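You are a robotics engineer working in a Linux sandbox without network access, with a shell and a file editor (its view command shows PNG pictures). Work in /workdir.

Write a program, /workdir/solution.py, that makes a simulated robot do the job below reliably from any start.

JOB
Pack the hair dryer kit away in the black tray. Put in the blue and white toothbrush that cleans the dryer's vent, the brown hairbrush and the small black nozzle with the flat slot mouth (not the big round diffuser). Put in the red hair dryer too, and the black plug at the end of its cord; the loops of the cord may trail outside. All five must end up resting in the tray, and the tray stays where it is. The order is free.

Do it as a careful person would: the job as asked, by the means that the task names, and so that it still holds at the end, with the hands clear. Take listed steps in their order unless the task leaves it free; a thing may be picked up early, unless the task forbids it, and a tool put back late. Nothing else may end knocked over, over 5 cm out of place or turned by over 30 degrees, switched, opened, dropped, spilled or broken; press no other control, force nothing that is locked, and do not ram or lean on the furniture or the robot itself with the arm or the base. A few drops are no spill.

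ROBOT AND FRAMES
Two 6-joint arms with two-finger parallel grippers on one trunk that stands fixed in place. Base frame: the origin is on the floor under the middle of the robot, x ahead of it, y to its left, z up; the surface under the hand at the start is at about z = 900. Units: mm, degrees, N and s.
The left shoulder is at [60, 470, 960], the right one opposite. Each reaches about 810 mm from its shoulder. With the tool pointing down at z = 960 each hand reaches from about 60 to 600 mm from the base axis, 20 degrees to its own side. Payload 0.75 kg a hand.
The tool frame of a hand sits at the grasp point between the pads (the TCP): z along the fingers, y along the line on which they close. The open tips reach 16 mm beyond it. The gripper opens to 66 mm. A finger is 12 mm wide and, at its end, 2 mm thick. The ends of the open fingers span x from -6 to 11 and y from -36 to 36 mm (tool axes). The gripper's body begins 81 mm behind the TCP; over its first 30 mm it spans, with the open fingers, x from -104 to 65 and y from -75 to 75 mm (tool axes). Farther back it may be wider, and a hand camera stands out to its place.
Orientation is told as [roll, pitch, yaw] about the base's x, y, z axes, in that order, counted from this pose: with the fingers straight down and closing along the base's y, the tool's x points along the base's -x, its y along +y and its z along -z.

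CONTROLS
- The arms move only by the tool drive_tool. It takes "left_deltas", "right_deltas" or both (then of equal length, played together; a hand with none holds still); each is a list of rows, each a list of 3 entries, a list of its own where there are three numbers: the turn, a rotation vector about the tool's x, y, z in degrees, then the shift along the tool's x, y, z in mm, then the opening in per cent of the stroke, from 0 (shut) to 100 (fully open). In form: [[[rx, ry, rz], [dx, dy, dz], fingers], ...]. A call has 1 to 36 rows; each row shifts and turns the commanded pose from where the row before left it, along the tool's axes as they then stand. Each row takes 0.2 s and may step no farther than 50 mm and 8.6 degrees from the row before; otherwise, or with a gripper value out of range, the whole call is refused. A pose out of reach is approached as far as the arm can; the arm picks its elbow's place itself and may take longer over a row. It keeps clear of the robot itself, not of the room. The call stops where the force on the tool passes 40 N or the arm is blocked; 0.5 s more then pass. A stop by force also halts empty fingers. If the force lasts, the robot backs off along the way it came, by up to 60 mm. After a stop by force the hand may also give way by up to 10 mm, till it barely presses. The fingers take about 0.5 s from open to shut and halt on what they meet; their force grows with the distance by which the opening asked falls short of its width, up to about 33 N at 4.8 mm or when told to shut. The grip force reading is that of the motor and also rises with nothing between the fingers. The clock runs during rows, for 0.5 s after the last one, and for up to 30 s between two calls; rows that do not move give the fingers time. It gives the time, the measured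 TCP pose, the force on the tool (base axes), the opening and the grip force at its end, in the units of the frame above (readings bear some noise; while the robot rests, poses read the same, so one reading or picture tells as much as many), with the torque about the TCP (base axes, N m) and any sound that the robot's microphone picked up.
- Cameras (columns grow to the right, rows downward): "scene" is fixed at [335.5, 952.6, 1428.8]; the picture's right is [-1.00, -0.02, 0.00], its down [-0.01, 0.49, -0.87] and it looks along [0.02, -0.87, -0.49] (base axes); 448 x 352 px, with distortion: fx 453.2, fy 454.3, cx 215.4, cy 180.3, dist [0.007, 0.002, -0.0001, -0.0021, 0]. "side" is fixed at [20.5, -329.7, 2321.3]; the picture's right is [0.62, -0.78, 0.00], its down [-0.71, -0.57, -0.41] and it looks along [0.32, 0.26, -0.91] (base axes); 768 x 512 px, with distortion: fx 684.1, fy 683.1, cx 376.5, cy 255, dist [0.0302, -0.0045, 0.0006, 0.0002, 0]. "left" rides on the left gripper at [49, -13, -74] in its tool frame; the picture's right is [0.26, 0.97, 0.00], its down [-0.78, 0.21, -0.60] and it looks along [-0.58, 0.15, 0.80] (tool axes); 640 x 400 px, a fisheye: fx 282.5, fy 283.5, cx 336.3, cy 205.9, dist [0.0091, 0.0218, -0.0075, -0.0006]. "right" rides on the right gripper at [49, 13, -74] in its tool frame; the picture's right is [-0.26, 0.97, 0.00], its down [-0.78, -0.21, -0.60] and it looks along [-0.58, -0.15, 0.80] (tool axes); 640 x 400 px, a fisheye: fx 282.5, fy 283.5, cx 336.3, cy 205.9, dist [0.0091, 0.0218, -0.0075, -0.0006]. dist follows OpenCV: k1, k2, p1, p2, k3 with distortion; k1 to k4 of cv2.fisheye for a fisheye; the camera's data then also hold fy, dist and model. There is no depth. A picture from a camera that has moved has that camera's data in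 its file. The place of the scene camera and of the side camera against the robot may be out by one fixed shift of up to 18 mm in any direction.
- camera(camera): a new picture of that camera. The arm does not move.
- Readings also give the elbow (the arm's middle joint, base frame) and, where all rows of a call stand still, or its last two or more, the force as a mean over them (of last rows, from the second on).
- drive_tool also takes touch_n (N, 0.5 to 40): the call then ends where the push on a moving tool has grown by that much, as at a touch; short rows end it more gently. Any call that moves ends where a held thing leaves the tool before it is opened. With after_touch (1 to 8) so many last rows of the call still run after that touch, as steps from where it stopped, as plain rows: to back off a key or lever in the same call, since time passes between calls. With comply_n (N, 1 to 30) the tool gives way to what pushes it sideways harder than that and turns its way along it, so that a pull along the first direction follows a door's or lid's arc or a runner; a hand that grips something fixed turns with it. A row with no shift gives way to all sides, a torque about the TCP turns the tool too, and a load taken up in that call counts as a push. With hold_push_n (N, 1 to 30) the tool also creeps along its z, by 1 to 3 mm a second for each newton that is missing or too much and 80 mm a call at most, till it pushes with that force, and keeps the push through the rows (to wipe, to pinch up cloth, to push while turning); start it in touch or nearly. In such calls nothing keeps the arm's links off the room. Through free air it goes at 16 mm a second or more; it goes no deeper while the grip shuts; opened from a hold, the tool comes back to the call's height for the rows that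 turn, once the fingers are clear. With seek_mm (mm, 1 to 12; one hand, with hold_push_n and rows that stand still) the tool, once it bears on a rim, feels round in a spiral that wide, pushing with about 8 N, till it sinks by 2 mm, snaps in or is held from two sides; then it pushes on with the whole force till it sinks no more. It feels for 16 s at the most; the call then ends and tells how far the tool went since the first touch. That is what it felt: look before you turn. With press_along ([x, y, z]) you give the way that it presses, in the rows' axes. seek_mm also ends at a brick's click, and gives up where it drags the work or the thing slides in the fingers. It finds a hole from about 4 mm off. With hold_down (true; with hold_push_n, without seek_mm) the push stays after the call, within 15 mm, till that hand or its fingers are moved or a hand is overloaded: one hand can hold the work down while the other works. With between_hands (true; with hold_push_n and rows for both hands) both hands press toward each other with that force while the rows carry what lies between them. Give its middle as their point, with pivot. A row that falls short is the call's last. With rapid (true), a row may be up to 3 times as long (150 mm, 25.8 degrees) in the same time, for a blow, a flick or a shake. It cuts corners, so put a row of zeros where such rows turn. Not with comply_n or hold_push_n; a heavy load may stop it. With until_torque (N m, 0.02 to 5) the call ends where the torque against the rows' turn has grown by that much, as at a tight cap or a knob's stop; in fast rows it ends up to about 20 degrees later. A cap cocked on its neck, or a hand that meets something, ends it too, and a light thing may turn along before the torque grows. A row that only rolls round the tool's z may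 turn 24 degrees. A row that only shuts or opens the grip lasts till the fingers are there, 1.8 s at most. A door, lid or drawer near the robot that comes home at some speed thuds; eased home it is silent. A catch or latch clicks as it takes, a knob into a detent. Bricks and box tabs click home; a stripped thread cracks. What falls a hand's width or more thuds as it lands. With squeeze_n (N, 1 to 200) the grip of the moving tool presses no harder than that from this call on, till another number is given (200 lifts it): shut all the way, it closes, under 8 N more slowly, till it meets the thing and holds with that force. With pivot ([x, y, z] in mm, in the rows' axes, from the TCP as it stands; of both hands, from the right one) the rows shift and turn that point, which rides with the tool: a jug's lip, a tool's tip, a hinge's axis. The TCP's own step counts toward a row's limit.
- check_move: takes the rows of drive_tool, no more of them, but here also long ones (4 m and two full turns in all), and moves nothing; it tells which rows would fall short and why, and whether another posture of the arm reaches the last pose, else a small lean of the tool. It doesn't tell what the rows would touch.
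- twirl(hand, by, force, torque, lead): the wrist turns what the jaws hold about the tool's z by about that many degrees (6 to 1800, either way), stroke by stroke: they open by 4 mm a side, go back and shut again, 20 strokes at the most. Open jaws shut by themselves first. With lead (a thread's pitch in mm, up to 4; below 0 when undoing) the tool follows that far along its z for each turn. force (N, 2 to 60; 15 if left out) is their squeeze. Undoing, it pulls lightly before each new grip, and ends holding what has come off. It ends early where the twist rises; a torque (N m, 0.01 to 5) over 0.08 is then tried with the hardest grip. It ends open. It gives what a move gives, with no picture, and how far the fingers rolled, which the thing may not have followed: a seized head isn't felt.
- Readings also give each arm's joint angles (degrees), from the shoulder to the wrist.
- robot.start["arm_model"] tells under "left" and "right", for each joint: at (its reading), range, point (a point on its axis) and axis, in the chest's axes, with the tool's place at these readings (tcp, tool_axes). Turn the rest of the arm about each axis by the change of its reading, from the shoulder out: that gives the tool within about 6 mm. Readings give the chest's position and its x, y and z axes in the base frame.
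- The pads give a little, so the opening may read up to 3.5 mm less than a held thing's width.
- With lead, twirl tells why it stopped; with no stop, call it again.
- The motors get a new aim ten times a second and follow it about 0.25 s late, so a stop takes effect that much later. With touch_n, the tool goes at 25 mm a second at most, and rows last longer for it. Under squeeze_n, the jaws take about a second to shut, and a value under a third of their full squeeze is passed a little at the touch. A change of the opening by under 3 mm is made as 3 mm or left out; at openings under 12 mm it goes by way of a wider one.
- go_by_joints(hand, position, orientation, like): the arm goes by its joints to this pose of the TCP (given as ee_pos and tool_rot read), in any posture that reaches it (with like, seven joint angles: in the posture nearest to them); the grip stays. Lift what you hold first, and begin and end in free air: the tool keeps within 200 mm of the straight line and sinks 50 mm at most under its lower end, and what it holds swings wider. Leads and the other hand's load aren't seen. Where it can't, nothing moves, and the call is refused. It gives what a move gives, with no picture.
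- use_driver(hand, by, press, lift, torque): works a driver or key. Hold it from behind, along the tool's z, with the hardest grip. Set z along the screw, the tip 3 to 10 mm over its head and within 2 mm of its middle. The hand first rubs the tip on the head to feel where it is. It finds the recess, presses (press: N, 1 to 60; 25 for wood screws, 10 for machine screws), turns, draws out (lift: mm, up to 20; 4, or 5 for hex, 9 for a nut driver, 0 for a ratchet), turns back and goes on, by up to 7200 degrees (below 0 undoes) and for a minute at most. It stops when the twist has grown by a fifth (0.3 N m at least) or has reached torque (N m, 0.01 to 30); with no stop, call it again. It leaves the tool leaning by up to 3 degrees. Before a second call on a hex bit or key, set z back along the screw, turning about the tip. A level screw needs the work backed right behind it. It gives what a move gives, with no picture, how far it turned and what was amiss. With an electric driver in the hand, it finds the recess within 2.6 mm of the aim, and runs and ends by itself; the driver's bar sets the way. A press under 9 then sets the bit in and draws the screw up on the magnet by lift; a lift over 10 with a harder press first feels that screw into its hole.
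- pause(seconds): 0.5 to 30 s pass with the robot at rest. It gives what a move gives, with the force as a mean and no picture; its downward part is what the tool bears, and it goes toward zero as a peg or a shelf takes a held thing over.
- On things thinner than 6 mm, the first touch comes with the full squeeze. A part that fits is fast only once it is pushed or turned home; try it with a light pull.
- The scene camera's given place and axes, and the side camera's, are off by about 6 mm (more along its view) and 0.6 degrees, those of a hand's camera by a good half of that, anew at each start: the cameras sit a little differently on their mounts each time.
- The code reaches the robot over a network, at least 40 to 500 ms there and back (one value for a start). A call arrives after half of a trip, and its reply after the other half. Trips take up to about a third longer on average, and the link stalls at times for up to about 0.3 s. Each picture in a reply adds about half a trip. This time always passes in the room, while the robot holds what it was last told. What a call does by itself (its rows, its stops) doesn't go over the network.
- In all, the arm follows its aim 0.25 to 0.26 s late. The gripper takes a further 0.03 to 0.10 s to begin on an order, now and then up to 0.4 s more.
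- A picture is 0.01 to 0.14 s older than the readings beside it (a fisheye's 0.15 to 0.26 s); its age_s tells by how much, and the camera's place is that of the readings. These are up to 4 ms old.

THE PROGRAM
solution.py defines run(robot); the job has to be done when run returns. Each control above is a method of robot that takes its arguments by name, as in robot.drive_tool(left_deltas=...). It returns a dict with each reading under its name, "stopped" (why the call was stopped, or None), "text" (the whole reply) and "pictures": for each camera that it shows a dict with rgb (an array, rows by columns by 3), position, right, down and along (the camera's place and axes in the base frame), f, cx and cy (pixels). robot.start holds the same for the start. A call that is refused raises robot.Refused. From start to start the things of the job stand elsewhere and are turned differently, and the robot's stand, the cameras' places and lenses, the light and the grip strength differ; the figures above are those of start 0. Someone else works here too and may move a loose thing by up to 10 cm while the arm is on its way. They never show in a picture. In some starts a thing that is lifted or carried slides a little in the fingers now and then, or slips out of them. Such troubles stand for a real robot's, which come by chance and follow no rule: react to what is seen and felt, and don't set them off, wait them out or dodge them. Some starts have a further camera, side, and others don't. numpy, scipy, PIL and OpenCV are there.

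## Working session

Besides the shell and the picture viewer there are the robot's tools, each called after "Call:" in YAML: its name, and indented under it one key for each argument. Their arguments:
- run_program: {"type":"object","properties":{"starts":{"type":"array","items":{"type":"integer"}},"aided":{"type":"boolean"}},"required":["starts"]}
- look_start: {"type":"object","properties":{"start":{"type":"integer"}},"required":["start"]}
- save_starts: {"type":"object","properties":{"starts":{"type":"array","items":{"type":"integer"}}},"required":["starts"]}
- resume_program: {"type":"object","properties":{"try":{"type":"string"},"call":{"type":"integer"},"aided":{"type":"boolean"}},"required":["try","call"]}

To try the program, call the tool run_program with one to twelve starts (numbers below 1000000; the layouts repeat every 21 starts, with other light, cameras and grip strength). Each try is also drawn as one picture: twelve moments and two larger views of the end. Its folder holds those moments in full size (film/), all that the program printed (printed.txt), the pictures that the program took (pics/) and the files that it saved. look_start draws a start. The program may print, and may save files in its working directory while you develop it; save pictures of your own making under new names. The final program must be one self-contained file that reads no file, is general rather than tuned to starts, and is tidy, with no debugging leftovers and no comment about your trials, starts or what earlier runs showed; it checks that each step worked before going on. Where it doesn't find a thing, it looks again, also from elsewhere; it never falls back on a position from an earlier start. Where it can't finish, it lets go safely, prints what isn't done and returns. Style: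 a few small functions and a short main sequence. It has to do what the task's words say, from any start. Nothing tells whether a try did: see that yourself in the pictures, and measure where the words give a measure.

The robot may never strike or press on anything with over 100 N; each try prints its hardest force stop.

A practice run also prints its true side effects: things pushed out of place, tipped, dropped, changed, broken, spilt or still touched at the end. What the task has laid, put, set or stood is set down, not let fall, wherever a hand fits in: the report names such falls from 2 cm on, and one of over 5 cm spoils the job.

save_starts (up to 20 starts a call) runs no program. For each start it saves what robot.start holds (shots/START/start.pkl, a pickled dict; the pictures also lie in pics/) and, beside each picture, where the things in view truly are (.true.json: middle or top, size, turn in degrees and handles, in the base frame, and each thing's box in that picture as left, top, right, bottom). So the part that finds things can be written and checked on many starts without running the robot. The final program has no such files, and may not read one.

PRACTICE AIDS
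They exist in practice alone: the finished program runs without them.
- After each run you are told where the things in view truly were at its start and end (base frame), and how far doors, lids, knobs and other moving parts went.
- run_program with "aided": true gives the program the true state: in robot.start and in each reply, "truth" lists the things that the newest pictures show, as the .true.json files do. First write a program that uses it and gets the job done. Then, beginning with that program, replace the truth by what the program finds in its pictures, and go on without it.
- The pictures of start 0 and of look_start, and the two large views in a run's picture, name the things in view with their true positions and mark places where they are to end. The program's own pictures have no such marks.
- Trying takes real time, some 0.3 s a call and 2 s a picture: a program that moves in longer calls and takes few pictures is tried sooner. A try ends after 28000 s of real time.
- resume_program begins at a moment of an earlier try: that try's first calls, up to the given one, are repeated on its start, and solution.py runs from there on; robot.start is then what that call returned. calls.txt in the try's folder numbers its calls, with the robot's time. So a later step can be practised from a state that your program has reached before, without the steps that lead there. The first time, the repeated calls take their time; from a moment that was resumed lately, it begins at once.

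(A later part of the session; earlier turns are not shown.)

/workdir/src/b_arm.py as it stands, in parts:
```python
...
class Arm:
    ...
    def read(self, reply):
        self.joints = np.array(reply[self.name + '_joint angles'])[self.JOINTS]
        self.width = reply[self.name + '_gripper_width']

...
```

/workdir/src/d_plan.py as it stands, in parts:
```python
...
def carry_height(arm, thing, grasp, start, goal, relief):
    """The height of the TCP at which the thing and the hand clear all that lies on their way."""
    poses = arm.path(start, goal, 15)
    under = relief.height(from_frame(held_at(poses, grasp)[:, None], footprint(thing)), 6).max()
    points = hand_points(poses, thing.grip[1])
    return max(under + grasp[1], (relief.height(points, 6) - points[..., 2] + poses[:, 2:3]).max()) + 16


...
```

```bash
cd /workdir; cat src/e_handle.py src/f_job.py; cat dev/truth.py dev/spy.py dev/lib.py dev/p1.py dev/tr.sh
```

```text
# ---------------------------------------------------------------- handling

SAFE = 1025.   # the TCP's height between jobs


def above(arm, pose):
    """The pose drawn back to the safe height."""
    return arm.within_reach(backed(pose, max(SAFE - pose[2], 0) / -tool_axes(pose)[2, 2]))


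def travel(arm, goal):
    """Takes the empty hand up, over to the goal and down to it."""
    if arm.pose[2] < SAFE - 15:
        arm.move(above(arm, arm.pose), step=20)
    arm.opening = STROKE
    arm.move(above(arm, goal))
    if goal[2] < SAFE:
        arm.move(goal, step=20)


def park(arm):
    pose = np.r_[arm.shoulder[:2] + [230, 60 * arm.side], 1100, 0, 0, 0]
    if np.linalg.norm(arm.pose[:3] - pose[:3]) > 30:
        travel(arm, pose)


def look(arm):
    arm.read(arm.robot.pause(seconds=.5))
    return View(arm, arm.robot.camera(camera=arm.name)['pictures'][arm.name])


def tour(arm, poses, middle=(0, 0)):
    """Views from poses, which are given for the left arm and counted from the middle."""
    views = []
    for pose in np.array(poses) * [1, arm.side, 1, arm.side, 1, arm.side] + [*middle[:2], 0, 0, 0, 0]:
        with suppress(Trouble):
            travel(arm, arm.within_reach(pose, 575))
            views.append(look(arm))
    return views


def take(arm, thing, pose):
    """Comes down round a thing in steps that correct each other, and shuts the fingers on it."""
    arm.opening = thing.grip[2]
    for distance in (32, 18, 7, 0):
        miss = arm.move(backed(pose, distance), step=8)
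        trace('   take', distance, arm.pose - backed(pose, distance))
        if distance < 30 and miss > 12:
            raise Trouble(f'the fingers met something over the {thing.name}')
    arm.set_fingers(0)
    trace('   width', arm.width)
    check_hold(arm, thing)


def holds(arm, thing):
    return arm.opening == 0 and .45 * thing.grip[1] < arm.width < thing.grip[1] + 12


def check_hold(arm, thing):
    if not holds(arm, thing):
        raise Trouble(f'the {thing.name} is not in the fingers')


def bring(arm, thing, plan, relief):
    """Lifts the held thing just clear of what is in its way, carries it over and sets it down."""
    start, put = arm.pose, hand_at(plan.goal, plan.grasp, FLOOR)
    height = carry_height(arm, thing, plan.grasp, start, put, relief)
    lifted, over = raised(start, height - start[2]), raised(put, height - put[2])
    trace('   height', height - start[2])
    for pose in (raised(start, 15), lifted, *arm.path(lifted, over, 110), raised(put, 18), raised(put, 8), raised(put, 2), raised(put, -2)):
        arm.move(arm.within_reach(pose, 598), step=20 if pose[2] > height - 1 else 8)
        trace('   bring', pose[:3], arm.pose - pose, arm.width)
        check_hold(arm, thing)


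def let_go(arm, thing, plan, relief):
    """Opens the fingers a little and draws back. A thing that is still in the air is lowered first."""
    under = relief.height(from_frame(held_at(arm.pose, plan.grasp), footprint(thing)), 0).max()
    if holds(arm, thing) and arm.pose[2] > under + plan.grasp[1] + 8:
        with suppress(Trouble):
            arm.move(raised(arm.pose, under + plan.grasp[1] - arm.pose[2]), step=6)
    arm.set_fingers(min(max(arm.width, thing.grip[1]) + 14, STROKE))
    arm.move(arm.within_reach(backed(arm.pose, 35), 598), step=10)


# ---------------------------------------------------------------- the job

SWEEP = [(250, 380, 1170, 0, 5, 0), (300, 380, 1170, 0, 28, 0), (450, 370, 1120, 0, 32, 0), (400, 260, 1120, 90, 0, 0),
         (330, 150, 1120, -10, 15, 0)]
ROUND_TRAY = [(-170, 20, 1110, -10, 20, 0), (-70, 50, 1090, -75, 12, 0), (-80, 80, 1080, -130, 0, 10), (-40, 130, 1090, -30, 25, 0),
              (-70, 40, 1090, 50, 0, -10)]
FAINT = .1   # the score from which a black thing counts as seen in the black tray
ERRORS = np.array([1, .6, .6, 3, 3, 3, .35, .35, .35])   # how far an arm's errors may be from zero


def apart(thing, first, second):
    """How far the points of a thing lie apart at two places, at the most."""
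    return np.linalg.norm(from_frame(first, footprint(thing)) - from_frame(second, footprint(thing)), axis=1).max()


class Scene:
    """The arms, and where the tray and the things were last seen."""

    def __init__(self, robot):
        self.arms = [Arm(robot, 'left'), Arm(robot, 'right')]
        self.tray, self.where = None, {}

    def use(self, arm):
        for other in self.arms:
            if other is not arm:
                park(other)
        return arm

    def others(self, thing):
        return [(other, place) for other, place in self.where.items() if other is not thing]

    def unpacked(self):
        return [thing for thing in KIT if thing not in self.where or rim_gap(
            self.tray, from_frame(self.where[thing], footprint(thing))).min() < -6]

    def note(self, thing, sightings):
        """Takes the best sighting for the thing's place; with no good one, the thing is lost."""
        sightings = sorted((s for s in sightings if not mistaken(thing, s.place, self.others(thing))), key=rank)
        trace('   note', thing.name, *[f'{s.score:.2f} {np.round(s.place)}' for s in sightings[:3]], truth(thing))
        before = self.where.pop(thing, np.zeros(3))
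        for score, place in sightings:
            if score > (FAINT if thing.black and rest_height(self.tray, place) == FLOOR else thing.enough):
                if thing is NOZZLE:   # it is the same when turned round
                    place[2] = before[2] + wrap(2 * (place[2] - before[2])) / 2
                self.where[thing] = place
                break

    def follow(self, thing, views, half):
        self.note(thing, locate(thing, views, self.tray, self.where[thing], half))

    def follow_tray(self, views):
        stayed, moved = fit_tray(views, self.tray, ERRORS / 1e3, (6, 3)), fit_tray(views, self.tray, ERRORS / 1e3)
        trace('   tray', stayed[0] - self.tray, stayed[1], moved[0] - self.tray, moved[1], truth(None))
        if moved[1] > max(1.3 * stayed[1], 150):
            self.tray = moved[0]


def survey(scene):
    """Looks over the counter with both hands, calibrates them on the tray and finds the things."""
    views, first = [], scene.tray is None
    for arm in scene.arms:
        sweep = tour(scene.use(arm), SWEEP)
        place_camera(sweep)
        views += sweep
    tray = spot_tray(views)
    for arm in scene.arms[::-1]:
        views += tour(scene.use(arm), ROUND_TRAY, tray)
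    tray, agreeing = fit_tray(views, tray, ERRORS if first else ERRORS / 5)
    trace('survey', tray, agreeing, truth(None), *[x for a in scene.arms for x in (a.errors, a.eye)])
    if agreeing < 500:
        raise Trouble('the tray is not found')
    scene.tray = tray
    for thing in DRYER, HAIRBRUSH, TOOTHBRUSH, NOZZLE, PLUG:
        if thing not in scene.where:
            scene.note(thing, search(thing, views, tray, scene.others(thing)))


def aim(scene, thing, plan):
    """Hovers over a thing until it is seen just where it was expected; gives the pose for the grasp."""
    arm, planned = plan.arm, scene.where[thing]

    def pose():
        return hand_at(scene.where[thing], plan.grasp, rest_height(scene.tray, scene.where[thing]))

    travel(arm, above(arm, pose()))
    for count in range(5):
        expected = scene.where[thing]
        scene.follow(thing, [look(arm)], 100)
        if thing not in scene.where or apart(thing, scene.where[thing], planned) > 25:
            raise Trouble(f'the {thing.name} is not where it was')
        if count and apart(thing, scene.where[thing], expected) < 12:
            return pose()
        arm.move(arm.within_reach(backed(pose(), 65), 595), step=20)
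    raise Trouble(f'the {thing.name} is not seen clearly')


def pack(scene, todo):
    """Brings the first of these things into the tray, and looks at where it has come to lie."""
    thing, plan = todo[0], plan_move(todo, scene.where, scene.tray, scene.arms)
    trace('PLAN', thing.name, plan.arm.name, plan.cost, 'grasp', plan.grasp, 'goal', plan.goal, to_frame(scene.tray, plan.goal))
    arm, relief = scene.use(plan.arm), Relief(scene.tray, scene.others(thing))
    pose = aim(scene, thing, plan)
    try:
        take(arm, thing, pose)
        bring(arm, thing, plan, relief)
    finally:
        scene.where[thing] = held_at(arm.pose, plan.grasp)
        let_go(arm, thing, plan, relief)
        travel(arm, above(arm, arm.pose))
        views = [look(arm)] + tour(arm, ROUND_TRAY[:1], scene.tray)
        scene.follow_tray(views)
        scene.follow(thing, views, 70)


def inspect(scene):
    """Looks at the tray and all that should be in it."""
    views = tour(scene.use(scene.arms[0]), ROUND_TRAY[:4], scene.tray)
    scene.follow_tray(views)
    for thing in KIT:
        scene.follow(thing, views, 30)


def run(robot):
    scene, surveys = Scene(robot), 0
    for _ in range(25):
        try:
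            todo = [thing for thing in scene.unpacked() if thing in scene.where]
            if len(scene.where) < len(KIT) and surveys < 4:
                surveys += 1
                survey(scene)
            elif todo:
                pack(scene, todo)
            elif len(scene.where) < len(KIT):
                break
            else:
                inspect(scene)
                if not scene.unpacked():
                    break
        except (Trouble, robot.Refused) as trouble:
            print(f'Trying again: {trouble}.')
            trace('TROUBLE', trouble)
    for arm in scene.arms:
        with suppress(Trouble, robot.Refused):
            park(arm)
    missing = [thing.name for thing in scene.unpacked()]
    print(f'Not done: not seen in the tray: {", ".join(missing)}.' if missing else 'Done: all five things lie in the tray.')


def true_places(things):
    T = {t['name']: t for t in things}; out = {}
    def at(t, yaw, u, v=0): return np.r_[from_frame((*t['centre'][:2], yaw), (u, v)), wrap(yaw)]
    if 'accessory tray' in T: t = T['accessory tray']; out['tray'] = at(t, (t['yaw'] + 180) % 180 - 90, 0)
    if 'hair dryer switch' in T:
        t = T['hair dryer switch']; out['hair dryer'] = at(t, np.degrees(np.arctan2(t['axis'][1], t['axis'][0])) + 182, 9, -5)
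    if 'hair dryer plug' in T: t = T['hair dryer plug']; out['plug'] = at(t, t['yaw'] + 88, 0)
    if 'toothbrush' in T: t = T['toothbrush']; out['toothbrush'] = at(t, t['yaw'], -22)
    if 'hairbrush' in T: t = T['hairbrush']; out['hairbrush'] = at(t, t['yaw'], -30)
    if 'concentrator nozzle' in T: t = T['concentrator nozzle']; out['nozzle'] = at(t, t['yaw'], 0)
    return out


import pickle as _pickle
_STATE = []
_look = look
def look(arm):
    v = _look(arm); _STATE.append((arm.name, arm.errors, arm.eye)); trace('   look', len(_STATE) - 1, 'call', len(_LOG) - 1, arm.name, arm.pose) if len(_STATE) > 20 else 0; return v
_LOG = []
np.set_printoptions(suppress=True, linewidth=200)
_F = open('trace.txt', 'w')
def trace(*a):
    import builtins
    builtins.print(*[np.round(x, 1) if isinstance(x, (np.ndarray, float, np.floating)) else x for x in a], file=_F, flush=True)
_TRUE = {}
def truth(thing):
    return 'TRUE ' + str(np.round(_TRUE.get(thing.name if thing else 'tray', 0)))
class _Spy:
    def __init__(s, robot):
        s._r = robot; s.start = robot.start; s.Refused = robot.Refused; _LOG.append(('start', {}, robot.start))
    def __getattr__(s, name):
        def call(**kw):
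            rep = getattr(s._r, name)(**kw); _LOG.append((name, kw, rep))
            if rep.get('pictures') and 'truth' in rep: _TRUE.update(true_places(rep['truth']))
            return rep
        return call
_run = run
def run(robot):
    try: _run(_Spy(robot))
    except Exception:
        import traceback; trace(traceback.format_exc()); raise
    finally: _pickle.dump(_LOG, open('log.pkl', 'wb')); _pickle.dump(_STATE, open('state.pkl', 'wb'))
import sys,glob,json,pickle,time; sys.path.insert(0,'/workdir/dev')
for _f in sorted(glob.glob('/workdir/src/[a-f]_*.py'))+['/workdir/dev/truth.py']: exec(compile(open(_f).read(),_f,'exec'))
from sheet import sheet
def trace(*a): pass
def truth(t): return ''
np.set_printoptions(linewidth=200,suppress=True,precision=1)
def save(fn,rgb): cv2.imwrite(fn,np.ascontiguousarray(rgb[...,::-1]))
class Fake:
    def __init__(s,start): s.start=start
def shot(s):
    d=pickle.load(open(f'/workdir/shots/{s}/start.pkl','rb')); th=[]
    for f in glob.glob(f'/workdir/shots/{s}/pics/*.true.json'): th+=json.load(open(f))['things']
    P=true_places(th)
    if 'hair dryer' not in P or 'plug' not in P:
        c=np.array([t for t in th if t['name']=='hair dryer'][0]['centre'][:2]); P['hair dryer']=np.r_[c+[22.5,21.4],-57.5]; P['plug']=np.r_[c+[-227,296],180]
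    return d,P
def load(d):
    """views of a run: (view, truth places at that time)"""
    L=pickle.load(open(f'/workdir/runs/{d}/log.pkl','rb')); st=L[0][-1]; arms={n:Arm(Fake(st),n) for n in('left','right')}
    s=int(d.split('start')[1]); P=dict(shot(s%21)[1]); out=[]
    for e in L[1:]:
        r=e[-1]
        if 'left_ee_pos' in r:
            for a in arms.values(): a.read(r)
        if 'truth' in r and r.get('pictures'): P.update(true_places(r['truth']))
        for c,p in r.get('pictures',{}).items():
            if c in arms: out.append((View(arms[c],p),dict(P)))
    return arms,out
ERR=np.array([1.,.6,.6,3,3,3,.35,.35,.35])
def dif(p,q,th): 
    d=np.r_[to_frame(q,p[:2]),wrap(p[2]-q[2])]
    if th is NOZZLE: d[2]=wrap(2*d[2])/2
    return d
def draw(v,th,place,surface,im=None,col=(0,255,0)):
    im=v.picture['rgb'].copy() if im is None else im
    for c,pts in th.parts:
        u=v.pixels(from_frame(place,pts)+[0,0,surface]); cv2.polylines(im,[np.int32(cv2.convexHull(np.float32(u))*16)],True,col if c else (255,255,0),1,cv2.LINE_AA,4)
    return im
def replay(d):
    """views of a full run with the calibration of the first survey"""
    arms,out=load(d); S=pickle.load(open(f'/workdir/runs/{d}/state.pkl','rb'))
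    for name,err,eye in S[::-1][:max(len(S)-20,1)]: arms[name].errors,arms[name].eye=err,eye
    return arms,out
from lib import *
from multiprocessing import Pool
def one(s):
    d,P=shot(s); arms=[Arm(Fake(d),n) for n in('left','right')]; tray=P['tray']; txt=f'{s} tray {tray}\n'; hands=[]
    where={t:P[t.name] for t in KIT}; todo=list(KIT)
    while todo:
        t=todo[0]
        others=[(o,where[o]) for o in KIT if o is not t]
        t0=time.time()
        try: p=plan_move(todo,where,tray,arms)
        except Trouble as e: txt+=f'   {e}\n'; todo.pop(0); continue
        rel=Relief(tray,others); room=rel.room(from_frame(p.goal,footprint(t))).min()
        pick,put=hand_at(where[t],p.grasp,rest_height(tray,where[t])),hand_at(p.goal,p.grasp,FLOOR)
        h=carry_height(p.arm,t,p,rel,pick)-pick[2]
        txt+=f'   {t.name[:6]:6s} {p.arm.name[0]} c{p.cost:4.0f} {to_frame(tray,p.goal).round(0)} room {room:.0f} g {p.grasp[[0,2,3,4]]} str {np.linalg.norm(p.arm.wrist(raised(pick,35))):.0f} {np.linalg.norm(p.arm.wrist(raised(put,35))):.0f} h{h:.0f} t{time.time()-t0:.0f}\n'.replace('. ',' ').replace('.]',']')
        where[t]=p.goal; hands.append(put)
        if rim_gap(tray,from_frame(p.goal,footprint(t))).min()>-5: todo.pop(0)
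        if len(hands)>8: break
    h=Relief(tray,where.items()).heights; c=((tray[:2]-Relief.CORNER)/2).astype(int)
    im=cv2.applyColorMap(np.uint8((h-895)*3),cv2.COLORMAP_TURBO)
    for q in hands:
        for u in (hand_points(q,30)[[0,1,13,14],:2]-Relief.CORNER)/2: cv2.circle(im,tuple(map(int,u)),1,(255,255,255),-1)
    return txt,im[c[1]-80:c[1]+80,c[0]-105:c[0]+105][::-1]
if __name__=='__main__':
    ss=list(map(int,sys.argv[1:])) or range(21)
    R=Pool(2).map(one,ss); print(''.join(r[0] for r in R)); cv2.imwrite('/workdir/v/a.png',sheet([r[1] for r in R],5,315,list(ss)))
grep -v "take\|bring\|look\|width\|height" /workdir/runs/$1/trace.txt | sed 's/\.  */ /g; s/\[ */[/g; s/\.\]/]/g' | cut -c1-${2:-170}
```

```bash
cd /workdir/dev; export OMP_NUM_THREADS=1; python - <<'E'
s=open('p1.py').read()
s=s.replace("h=carry_height(p.arm,t,p,rel,pick)-pick[2]","h=p.lift-pick[2]")
s=s.replace("[[0,1,13,14],:2]","[[0,1,16,17],:2]")
open('p1.py','w').write(s)
E
time python p1.py
```

```text
0 tray [470. 130.   0.]
   plug   l c  12 [-100  -60  120] room 38 g [  0 180  15 -12] str 570 501 h36 t5
   hair d r c  23 [-10 -90  65] room 0 g [ 0  0 30  4] str 578 582 h36 t3
   hair d l c  13 [  0 -40  60] room 16 g [  0 180   5  16] str 567 540 h29 t2
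   hairbr l c  32 [ 20  90 350] room 10 g [ 0  0  0 -4] str 321 532 h72 t1
   toothb l c   6 [-140  -10   80] room 13 g [20  0  0  0] str 542 472 h42 t1
   nozzle l c   1 [-80  20 210] room 20 g [0 0 0 0] str 394 502 h40 t1
1 tray [470.  80.   0.]
   plug   r c  10 [-100  -60  120] room 38 g [ 0  0 15 -8] str 543 568 h36 t5
   hair d r c  19 [-10 -40  60] room 16 g [ 0  0 30  0] str 571 578 h36 t3
   hairbr l c  12 [ 10  90 350] room 10 g [  0 180   0   4] str 441 548 h36 t1
   toothb l c   7 [-150  -30   90] room 18 g [0 0 0 8] str 544 546 h41 t0
   nozzle l c   0 [-90  40 210] room 26 g [  0 180   0   0] str 408 515 h41 t1
2 tray [470.  30.   0.]
   plug   r c   7 [-130  -60  120] room 22 g [0 0 0 0] str 494 558 h36 t4
   hair d r c  13 [ 30 -30  75] room 18 g [ 0  0 35  0] str 548 571 h36 t3
   hairbr l c  23 [-110   30  300] room 16 g [0 0 0 0] str 455 546 h90 t1
   toothb l c  11 [ 40  90 350] room 18 g [-25   0  15  -8] str 480 527 h36 t0
   nozzle l c   1 [-60  60 120] room 24 g [  0 180   0  -4] str 422 558 h36 t1
3 tray [470.  30.   0.]
   plug   r c   4 [-120  -60  140] room 24 g [0 0 0 0] str 493 563 h36 t5
   hair d r c  15 [ 30 -30  80] room 16 g [ 0  0 35 -4] str 558 570 h36 t3
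   hairbr l c  31 [-60  30 280] room 10 g [-20   0   5   0] str 336 545 h93 t1
   toothb l c  10 [ 30  90 350] room 18 g [-25   0  10  -8] str 572 534 h36 t0
   nozzle l c   1 [-120   20   30] room 19 g [0 0 0 0] str 413 549 h36 t1
4 tray [567.  79.   1.]
   plug   r c  26 [-130  -60  101] room 26 g [  0   0  20 -12] str 579 574 h36 t5
   hair d r c  24 [-40 -90  66] room 0 g [ 0  0 40 12] str 573 576 h36 t3
   hair d l c  31 [-20 -30  66] room 22 g [  0   0 -25 -28] str 590 569 h29 t2
   hairbr l c  30 [ 20  90 351] room 10 g [ 0  0 20 -8] str 539 566 h36 t1
   toothb l c  33 [-90 -10  91] room 20 g [  0 180  10   8] str 571 571 h72 t1
   nozzle l c   8 [-130   20   61] room 12 g [  0 -25   0   0] str 452 567 h36 t1
5 tray [520.  80.   0.]
   plug   r c  10 [-130  -60  120] room 22 g [  0   0  15 -12] str 568 567 h36 t5
   hair d r c  29 [-10 -40  60] room 16 g [ 0  0 40 12] str 573 586 h36 t3
   hairbr l c  14 [ 20  90 350] room 10 g [ 0  0 10 -4] str 481 565 h36 t1
   toothb l c  25 [-80  10 270] room 20 g [ 0  0 10  4] str 567 540 h93 t1
   nozzle l c   5 [-130   70  300] room 20 g [ 0 25 -5 -8] str 454 515 h36 t1
6 tray [520. 130.   0.]
   plug   l c  16 [-130  -60  120] room 22 g [  0 180  20 -12] str 584 497 h36 t4
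   hair d r c  28 [-40 -80  60] room 0 g [ 0  0 40 20] str 572 576 h36 t3
   hair d l c  14 [  0 -40  60] room 16 g [  0   0   0 -20] str 564 565 h29 t2
   hairbr l c  14 [ 20  90 350] room 10 g [ 0  0  5 -4] str 451 558 h36 t1
   toothb l c  24 [-70 -40  80] room 16 g [ 0  0  0 -8] str 555 558 h84 t1
   nozzle l c   0 [-110   70  300] room 26 g [  0 180   0   0] str 388 486 h36 t1
7 tray [470.  30.   0.]
   plug   r c   4 [-120  -60  140] room 24 g [0 0 0 0] str 493 563 h36 t5
   hair d r c  15 [ 30 -30  80] room 16 g [ 0  0 35 -4] str 559 570 h36 t3
   hairbr l c  31 [-60  30 280] room 10 g [-20   0   0   4] str 561 553 h90 t1
   toothb l c   9 [ 30  90 350] room 18 g [-25   0   0  -8] str 527 563 h36 t0
   nozzle l c   1 [-120   20   30] room 19 g [0 0 0 0] str 329 549 h36 t1
8 tray [520. 130.   0.]
   plug   l c  16 [-130  -60  120] room 22 g [  0 180  20 -12] str 585 498 h36 t5
   hair d r c  28 [-40 -80  60] room 0 g [ 0  0 40 20] str 572 576 h36 t3
   hair d l c  14 [  0 -40  60] room 16 g [  0   0   0 -20] str 564 565 h29 t2
   hairbr l c  16 [ 20  90 350] room 10 g [ 0  0 15  0] str 578 530 h36 t1
   toothb l c  27 [-70 -40  80] room 16 g [  0 180   5   4] str 557 560 h83 t1
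   nozzle l c   0 [-110   70  300] room 26 g [  0 180   0   0] str 389 486 h36 t1
9 tray [520.  80.   0.]
   plug   r c  10 [-130  -60  120] room 22 g [  0   0  15 -12] str 568 567 h36 t4
   hair d r c  30 [-10 -40  60] room 16 g [ 0  0 40 12] str 574 586 h36 t3
   hairbr l c  15 [ 20  90 350] room 10 g [ 0  0 10 -4] str 495 565 h36 t1
   toothb l c  34 [-80 -40  80] room 16 g [  0 180  30  -4] str 577 556 h93 t0
   nozzle l c   0 [-120   70  120] room 26 g [  0 180   0   0] str 442 509 h36 t1
10 tray [520.  80.   0.]
   plug   r c  10 [-130  -60  120] room 22 g [  0   0  15 -12] str 568 567 h36 t4
   hair d r c  30 [-10 -40  60] room 16 g [ 0  0 40 12] str 574 586 h36 t3
   hairbr l c  35 [ 20  90 350] room 10 g [ 0  0 10 -4] str 337 565 h72 t1
   toothb l c  27 [-80 -40  80] room 16 g [  0 180  25   0] str 571 556 h94 t0
   nozzle l c   0 [-120   70  300] room 26 g [0 0 0 0] str 507 508 h40 t1
11 tray [447. 137.   1.]
   plug   l c  14 [-90 -60 131] room 40 g [  0 180  25 -12] str 576 448 h36 t5
   hair d r c  25 [  0 -70  66] room 0 g [ 0  0 40 20] str 572 575 h36 t3
   hair d l c   7 [ 50 -20  91] room 22 g [ 0  0 -5 -8] str 565 567 h29 t2
   hairbr l c  10 [-60 -30 131] room 12 g [-20 180   0  -8] str 361 549 h36 t1
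   toothb l c   8 [-10 100   1] room 18 g [ 0  0 10  8] str 569 472 h36 t0
   nozzle l c  17 [-50  50 151] room 7 g [ 0 25  0  0] str 452 484 h36 t1
12 tray [520. 130.   0.]
   plug   l c  22 [-100  -50  100] room 46 g [  0 180  20 -12] str 584 534 h36 t5
   hair d r c  35 [-20 -90  60] room 0 g [ 0  0 40 16] str 583 581 h36 t3
   hair d l c  16 [  0 -40  60] room 16 g [  0   0  -5 -24] str 567 550 h29 t2
   hairbr l c  12 [ 20  90 350] room 10 g [ 0  0  5 -4] str 500 558 h36 t1
   toothb l c   4 [-140  -10   80] room 18 g [  0 180   5   8] str 559 484 h41 t1
   nozzle l c   3 [-80  30 300] room 24 g [  0 180  -5   4] str 416 520 h39 t1
13 tray [520.  80.   0.]
   plug   r c  10 [-130  -60  120] room 22 g [  0   0  15 -12] str 568 567 h36 t5
   hair d r c  30 [-10 -40  60] room 16 g [ 0  0 40 12] str 574 586 h36 t3
   hairbr l c  18 [ 30  80 340] room 8 g [-20   0  10  -8] str 518 558 h36 t1
   toothb l c   1 [-120   20  290] room 20 g [  0 180   5   0] str 560 555 h42 t1
   nozzle l c   2 [-80  70   0] room 17 g [  0 180   0   0] str 409 536 h39 t1
14 tray [470.  30.   0.]
   plug   r c   7 [-130  -60  120] room 22 g [0 0 0 0] str 493 558 h36 t5
   hair d r c  13 [ 20 -20  80] room 26 g [ 0  0 35 -4] str 559 569 h36 t3
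   hairbr l c  23 [-110   30  300] room 16 g [0 0 0 0] str 471 546 h85 t1
   toothb l c  15 [ 40 100   0] room 18 g [ 0  0  5 -8] str 506 569 h36 t0
   nozzle l c   3 [-70  80 150] room 18 g [  0 180   0   4] str 392 539 h36 t1
15 tray [520. 130.   0.]
   plug   l c  16 [-130  -60  120] room 22 g [  0 180  20 -12] str 584 497 h36 t5
   hair d r c  28 [-40 -80  60] room 0 g [ 0  0 40 20] str 572 576 h36 t4
   hair d l c  13 [-30 -40  60] room 16 g [  0   0  -5 -16] str 573 554 h29 t2
   hairbr l c  11 [ 20  80 350] room 12 g [ 0  0  5 -8] str 448 559 h36 t1
   toothb l c  36 [-90 -20  90] room 12 g [ 0  0 15 -8] str 562 570 h93 t1
   nozzle l c   9 [-130   20  120] room 12 g [   0 -155    0    4] str 389 504 h36 t1
16 tray [470.  30.   0.]
   plug   r c   4 [-120  -60  140] room 24 g [0 0 0 0] str 493 563 h36 t5
   hair d r c  15 [ 40 -30  80] room 16 g [ 0  0 35 -4] str 558 577 h36 t3
   hairbr l c  29 [-70  30 290] room 14 g [0 0 5 0] str 476 553 h93 t1
   toothb l c   7 [20 90  0] room 22 g [-50 180  10   4] str 565 569 h36 t0
   nozzle l c   2 [-130   20  300] room 22 g [ 0  0  0 -4] str 387 544 h36 t1
17 tray [520.  80.   0.]
   plug   r c  10 [-130  -60  120] room 22 g [  0   0  15 -12] str 568 567 h36 t5
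   hair d r c  30 [-10 -40  60] room 16 g [ 0  0 40 12] str 574 586 h36 t3
   hairbr l c  18 [ 30  80 340] room 8 g [-20   0  10  -8] str 449 558 h36 t1
   toothb l c  27 [-80 -40  80] room 16 g [  0 180  25  -4] str 563 566 h93 t1
   nozzle l c   0 [-120   70   30] room 26 g [0 0 0 0] str 434 508 h36 t1
18 tray [470. 130.   0.]
   plug   l c  12 [-100  -60  120] room 38 g [  0 180  15 -12] str 569 501 h36 t5
   hair d r c  26 [-10 -40  60] room 16 g [ 0  0 40  4] str 570 584 h36 t3
   hairbr l c  12 [ 10  90 350] room 10 g [ 0  0  0 -4] str 384 524 h36 t1
   toothb l c  10 [-150   10  270] room 18 g [  0 180  20   8] str 564 525 h41 t0
   nozzle l c   0 [-90  40 210] room 24 g [  0 180   0   0] str 295 482 h38 t1
19 tray [470.  30.   0.]
   plug   r c   4 [-120  -60  140] room 24 g [0 0 0 0] str 493 563 h36 t5
   hair d r c  12 [ 20 -30  70] room 20 g [ 0  0 30 -4] str 566 569 h36 t3
   hairbr l c  32 [-70  30 280] room 10 g [0 0 5 0] str 379 555 h93 t1
   toothb l c   8 [ 80  90 180] room 20 g [  0 180  20  -8] str 478 564 h36 t0
   nozzle l c   2 [-130   30  120] room 22 g [  0 180   0  -4] str 371 537 h36 t1
20 tray [448. 129.  -1.]
   plug   l c   8 [-120  -60  129] room 26 g [  0 180  15 -12] str 569 468 h36 t5
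   hair d r c  24 [-10 -30  74] room 18 g [ 0  0 40  0] str 579 583 h36 t3
   hairbr l c  31 [-90 -30 109] room 11 g [  0 180   5   0] str 440 500 h93 t1
   toothb l c   1 [ 70  90 179] room 22 g [  0 180   0   0] str 558 560 h37 t1
   nozzle l c  24 [ 50 -80 149] room 22 g [  0 180  20   0] str 374 573 h93 t1

real	2m1.192s
user	3m16.536s
sys	0m16.729s
```

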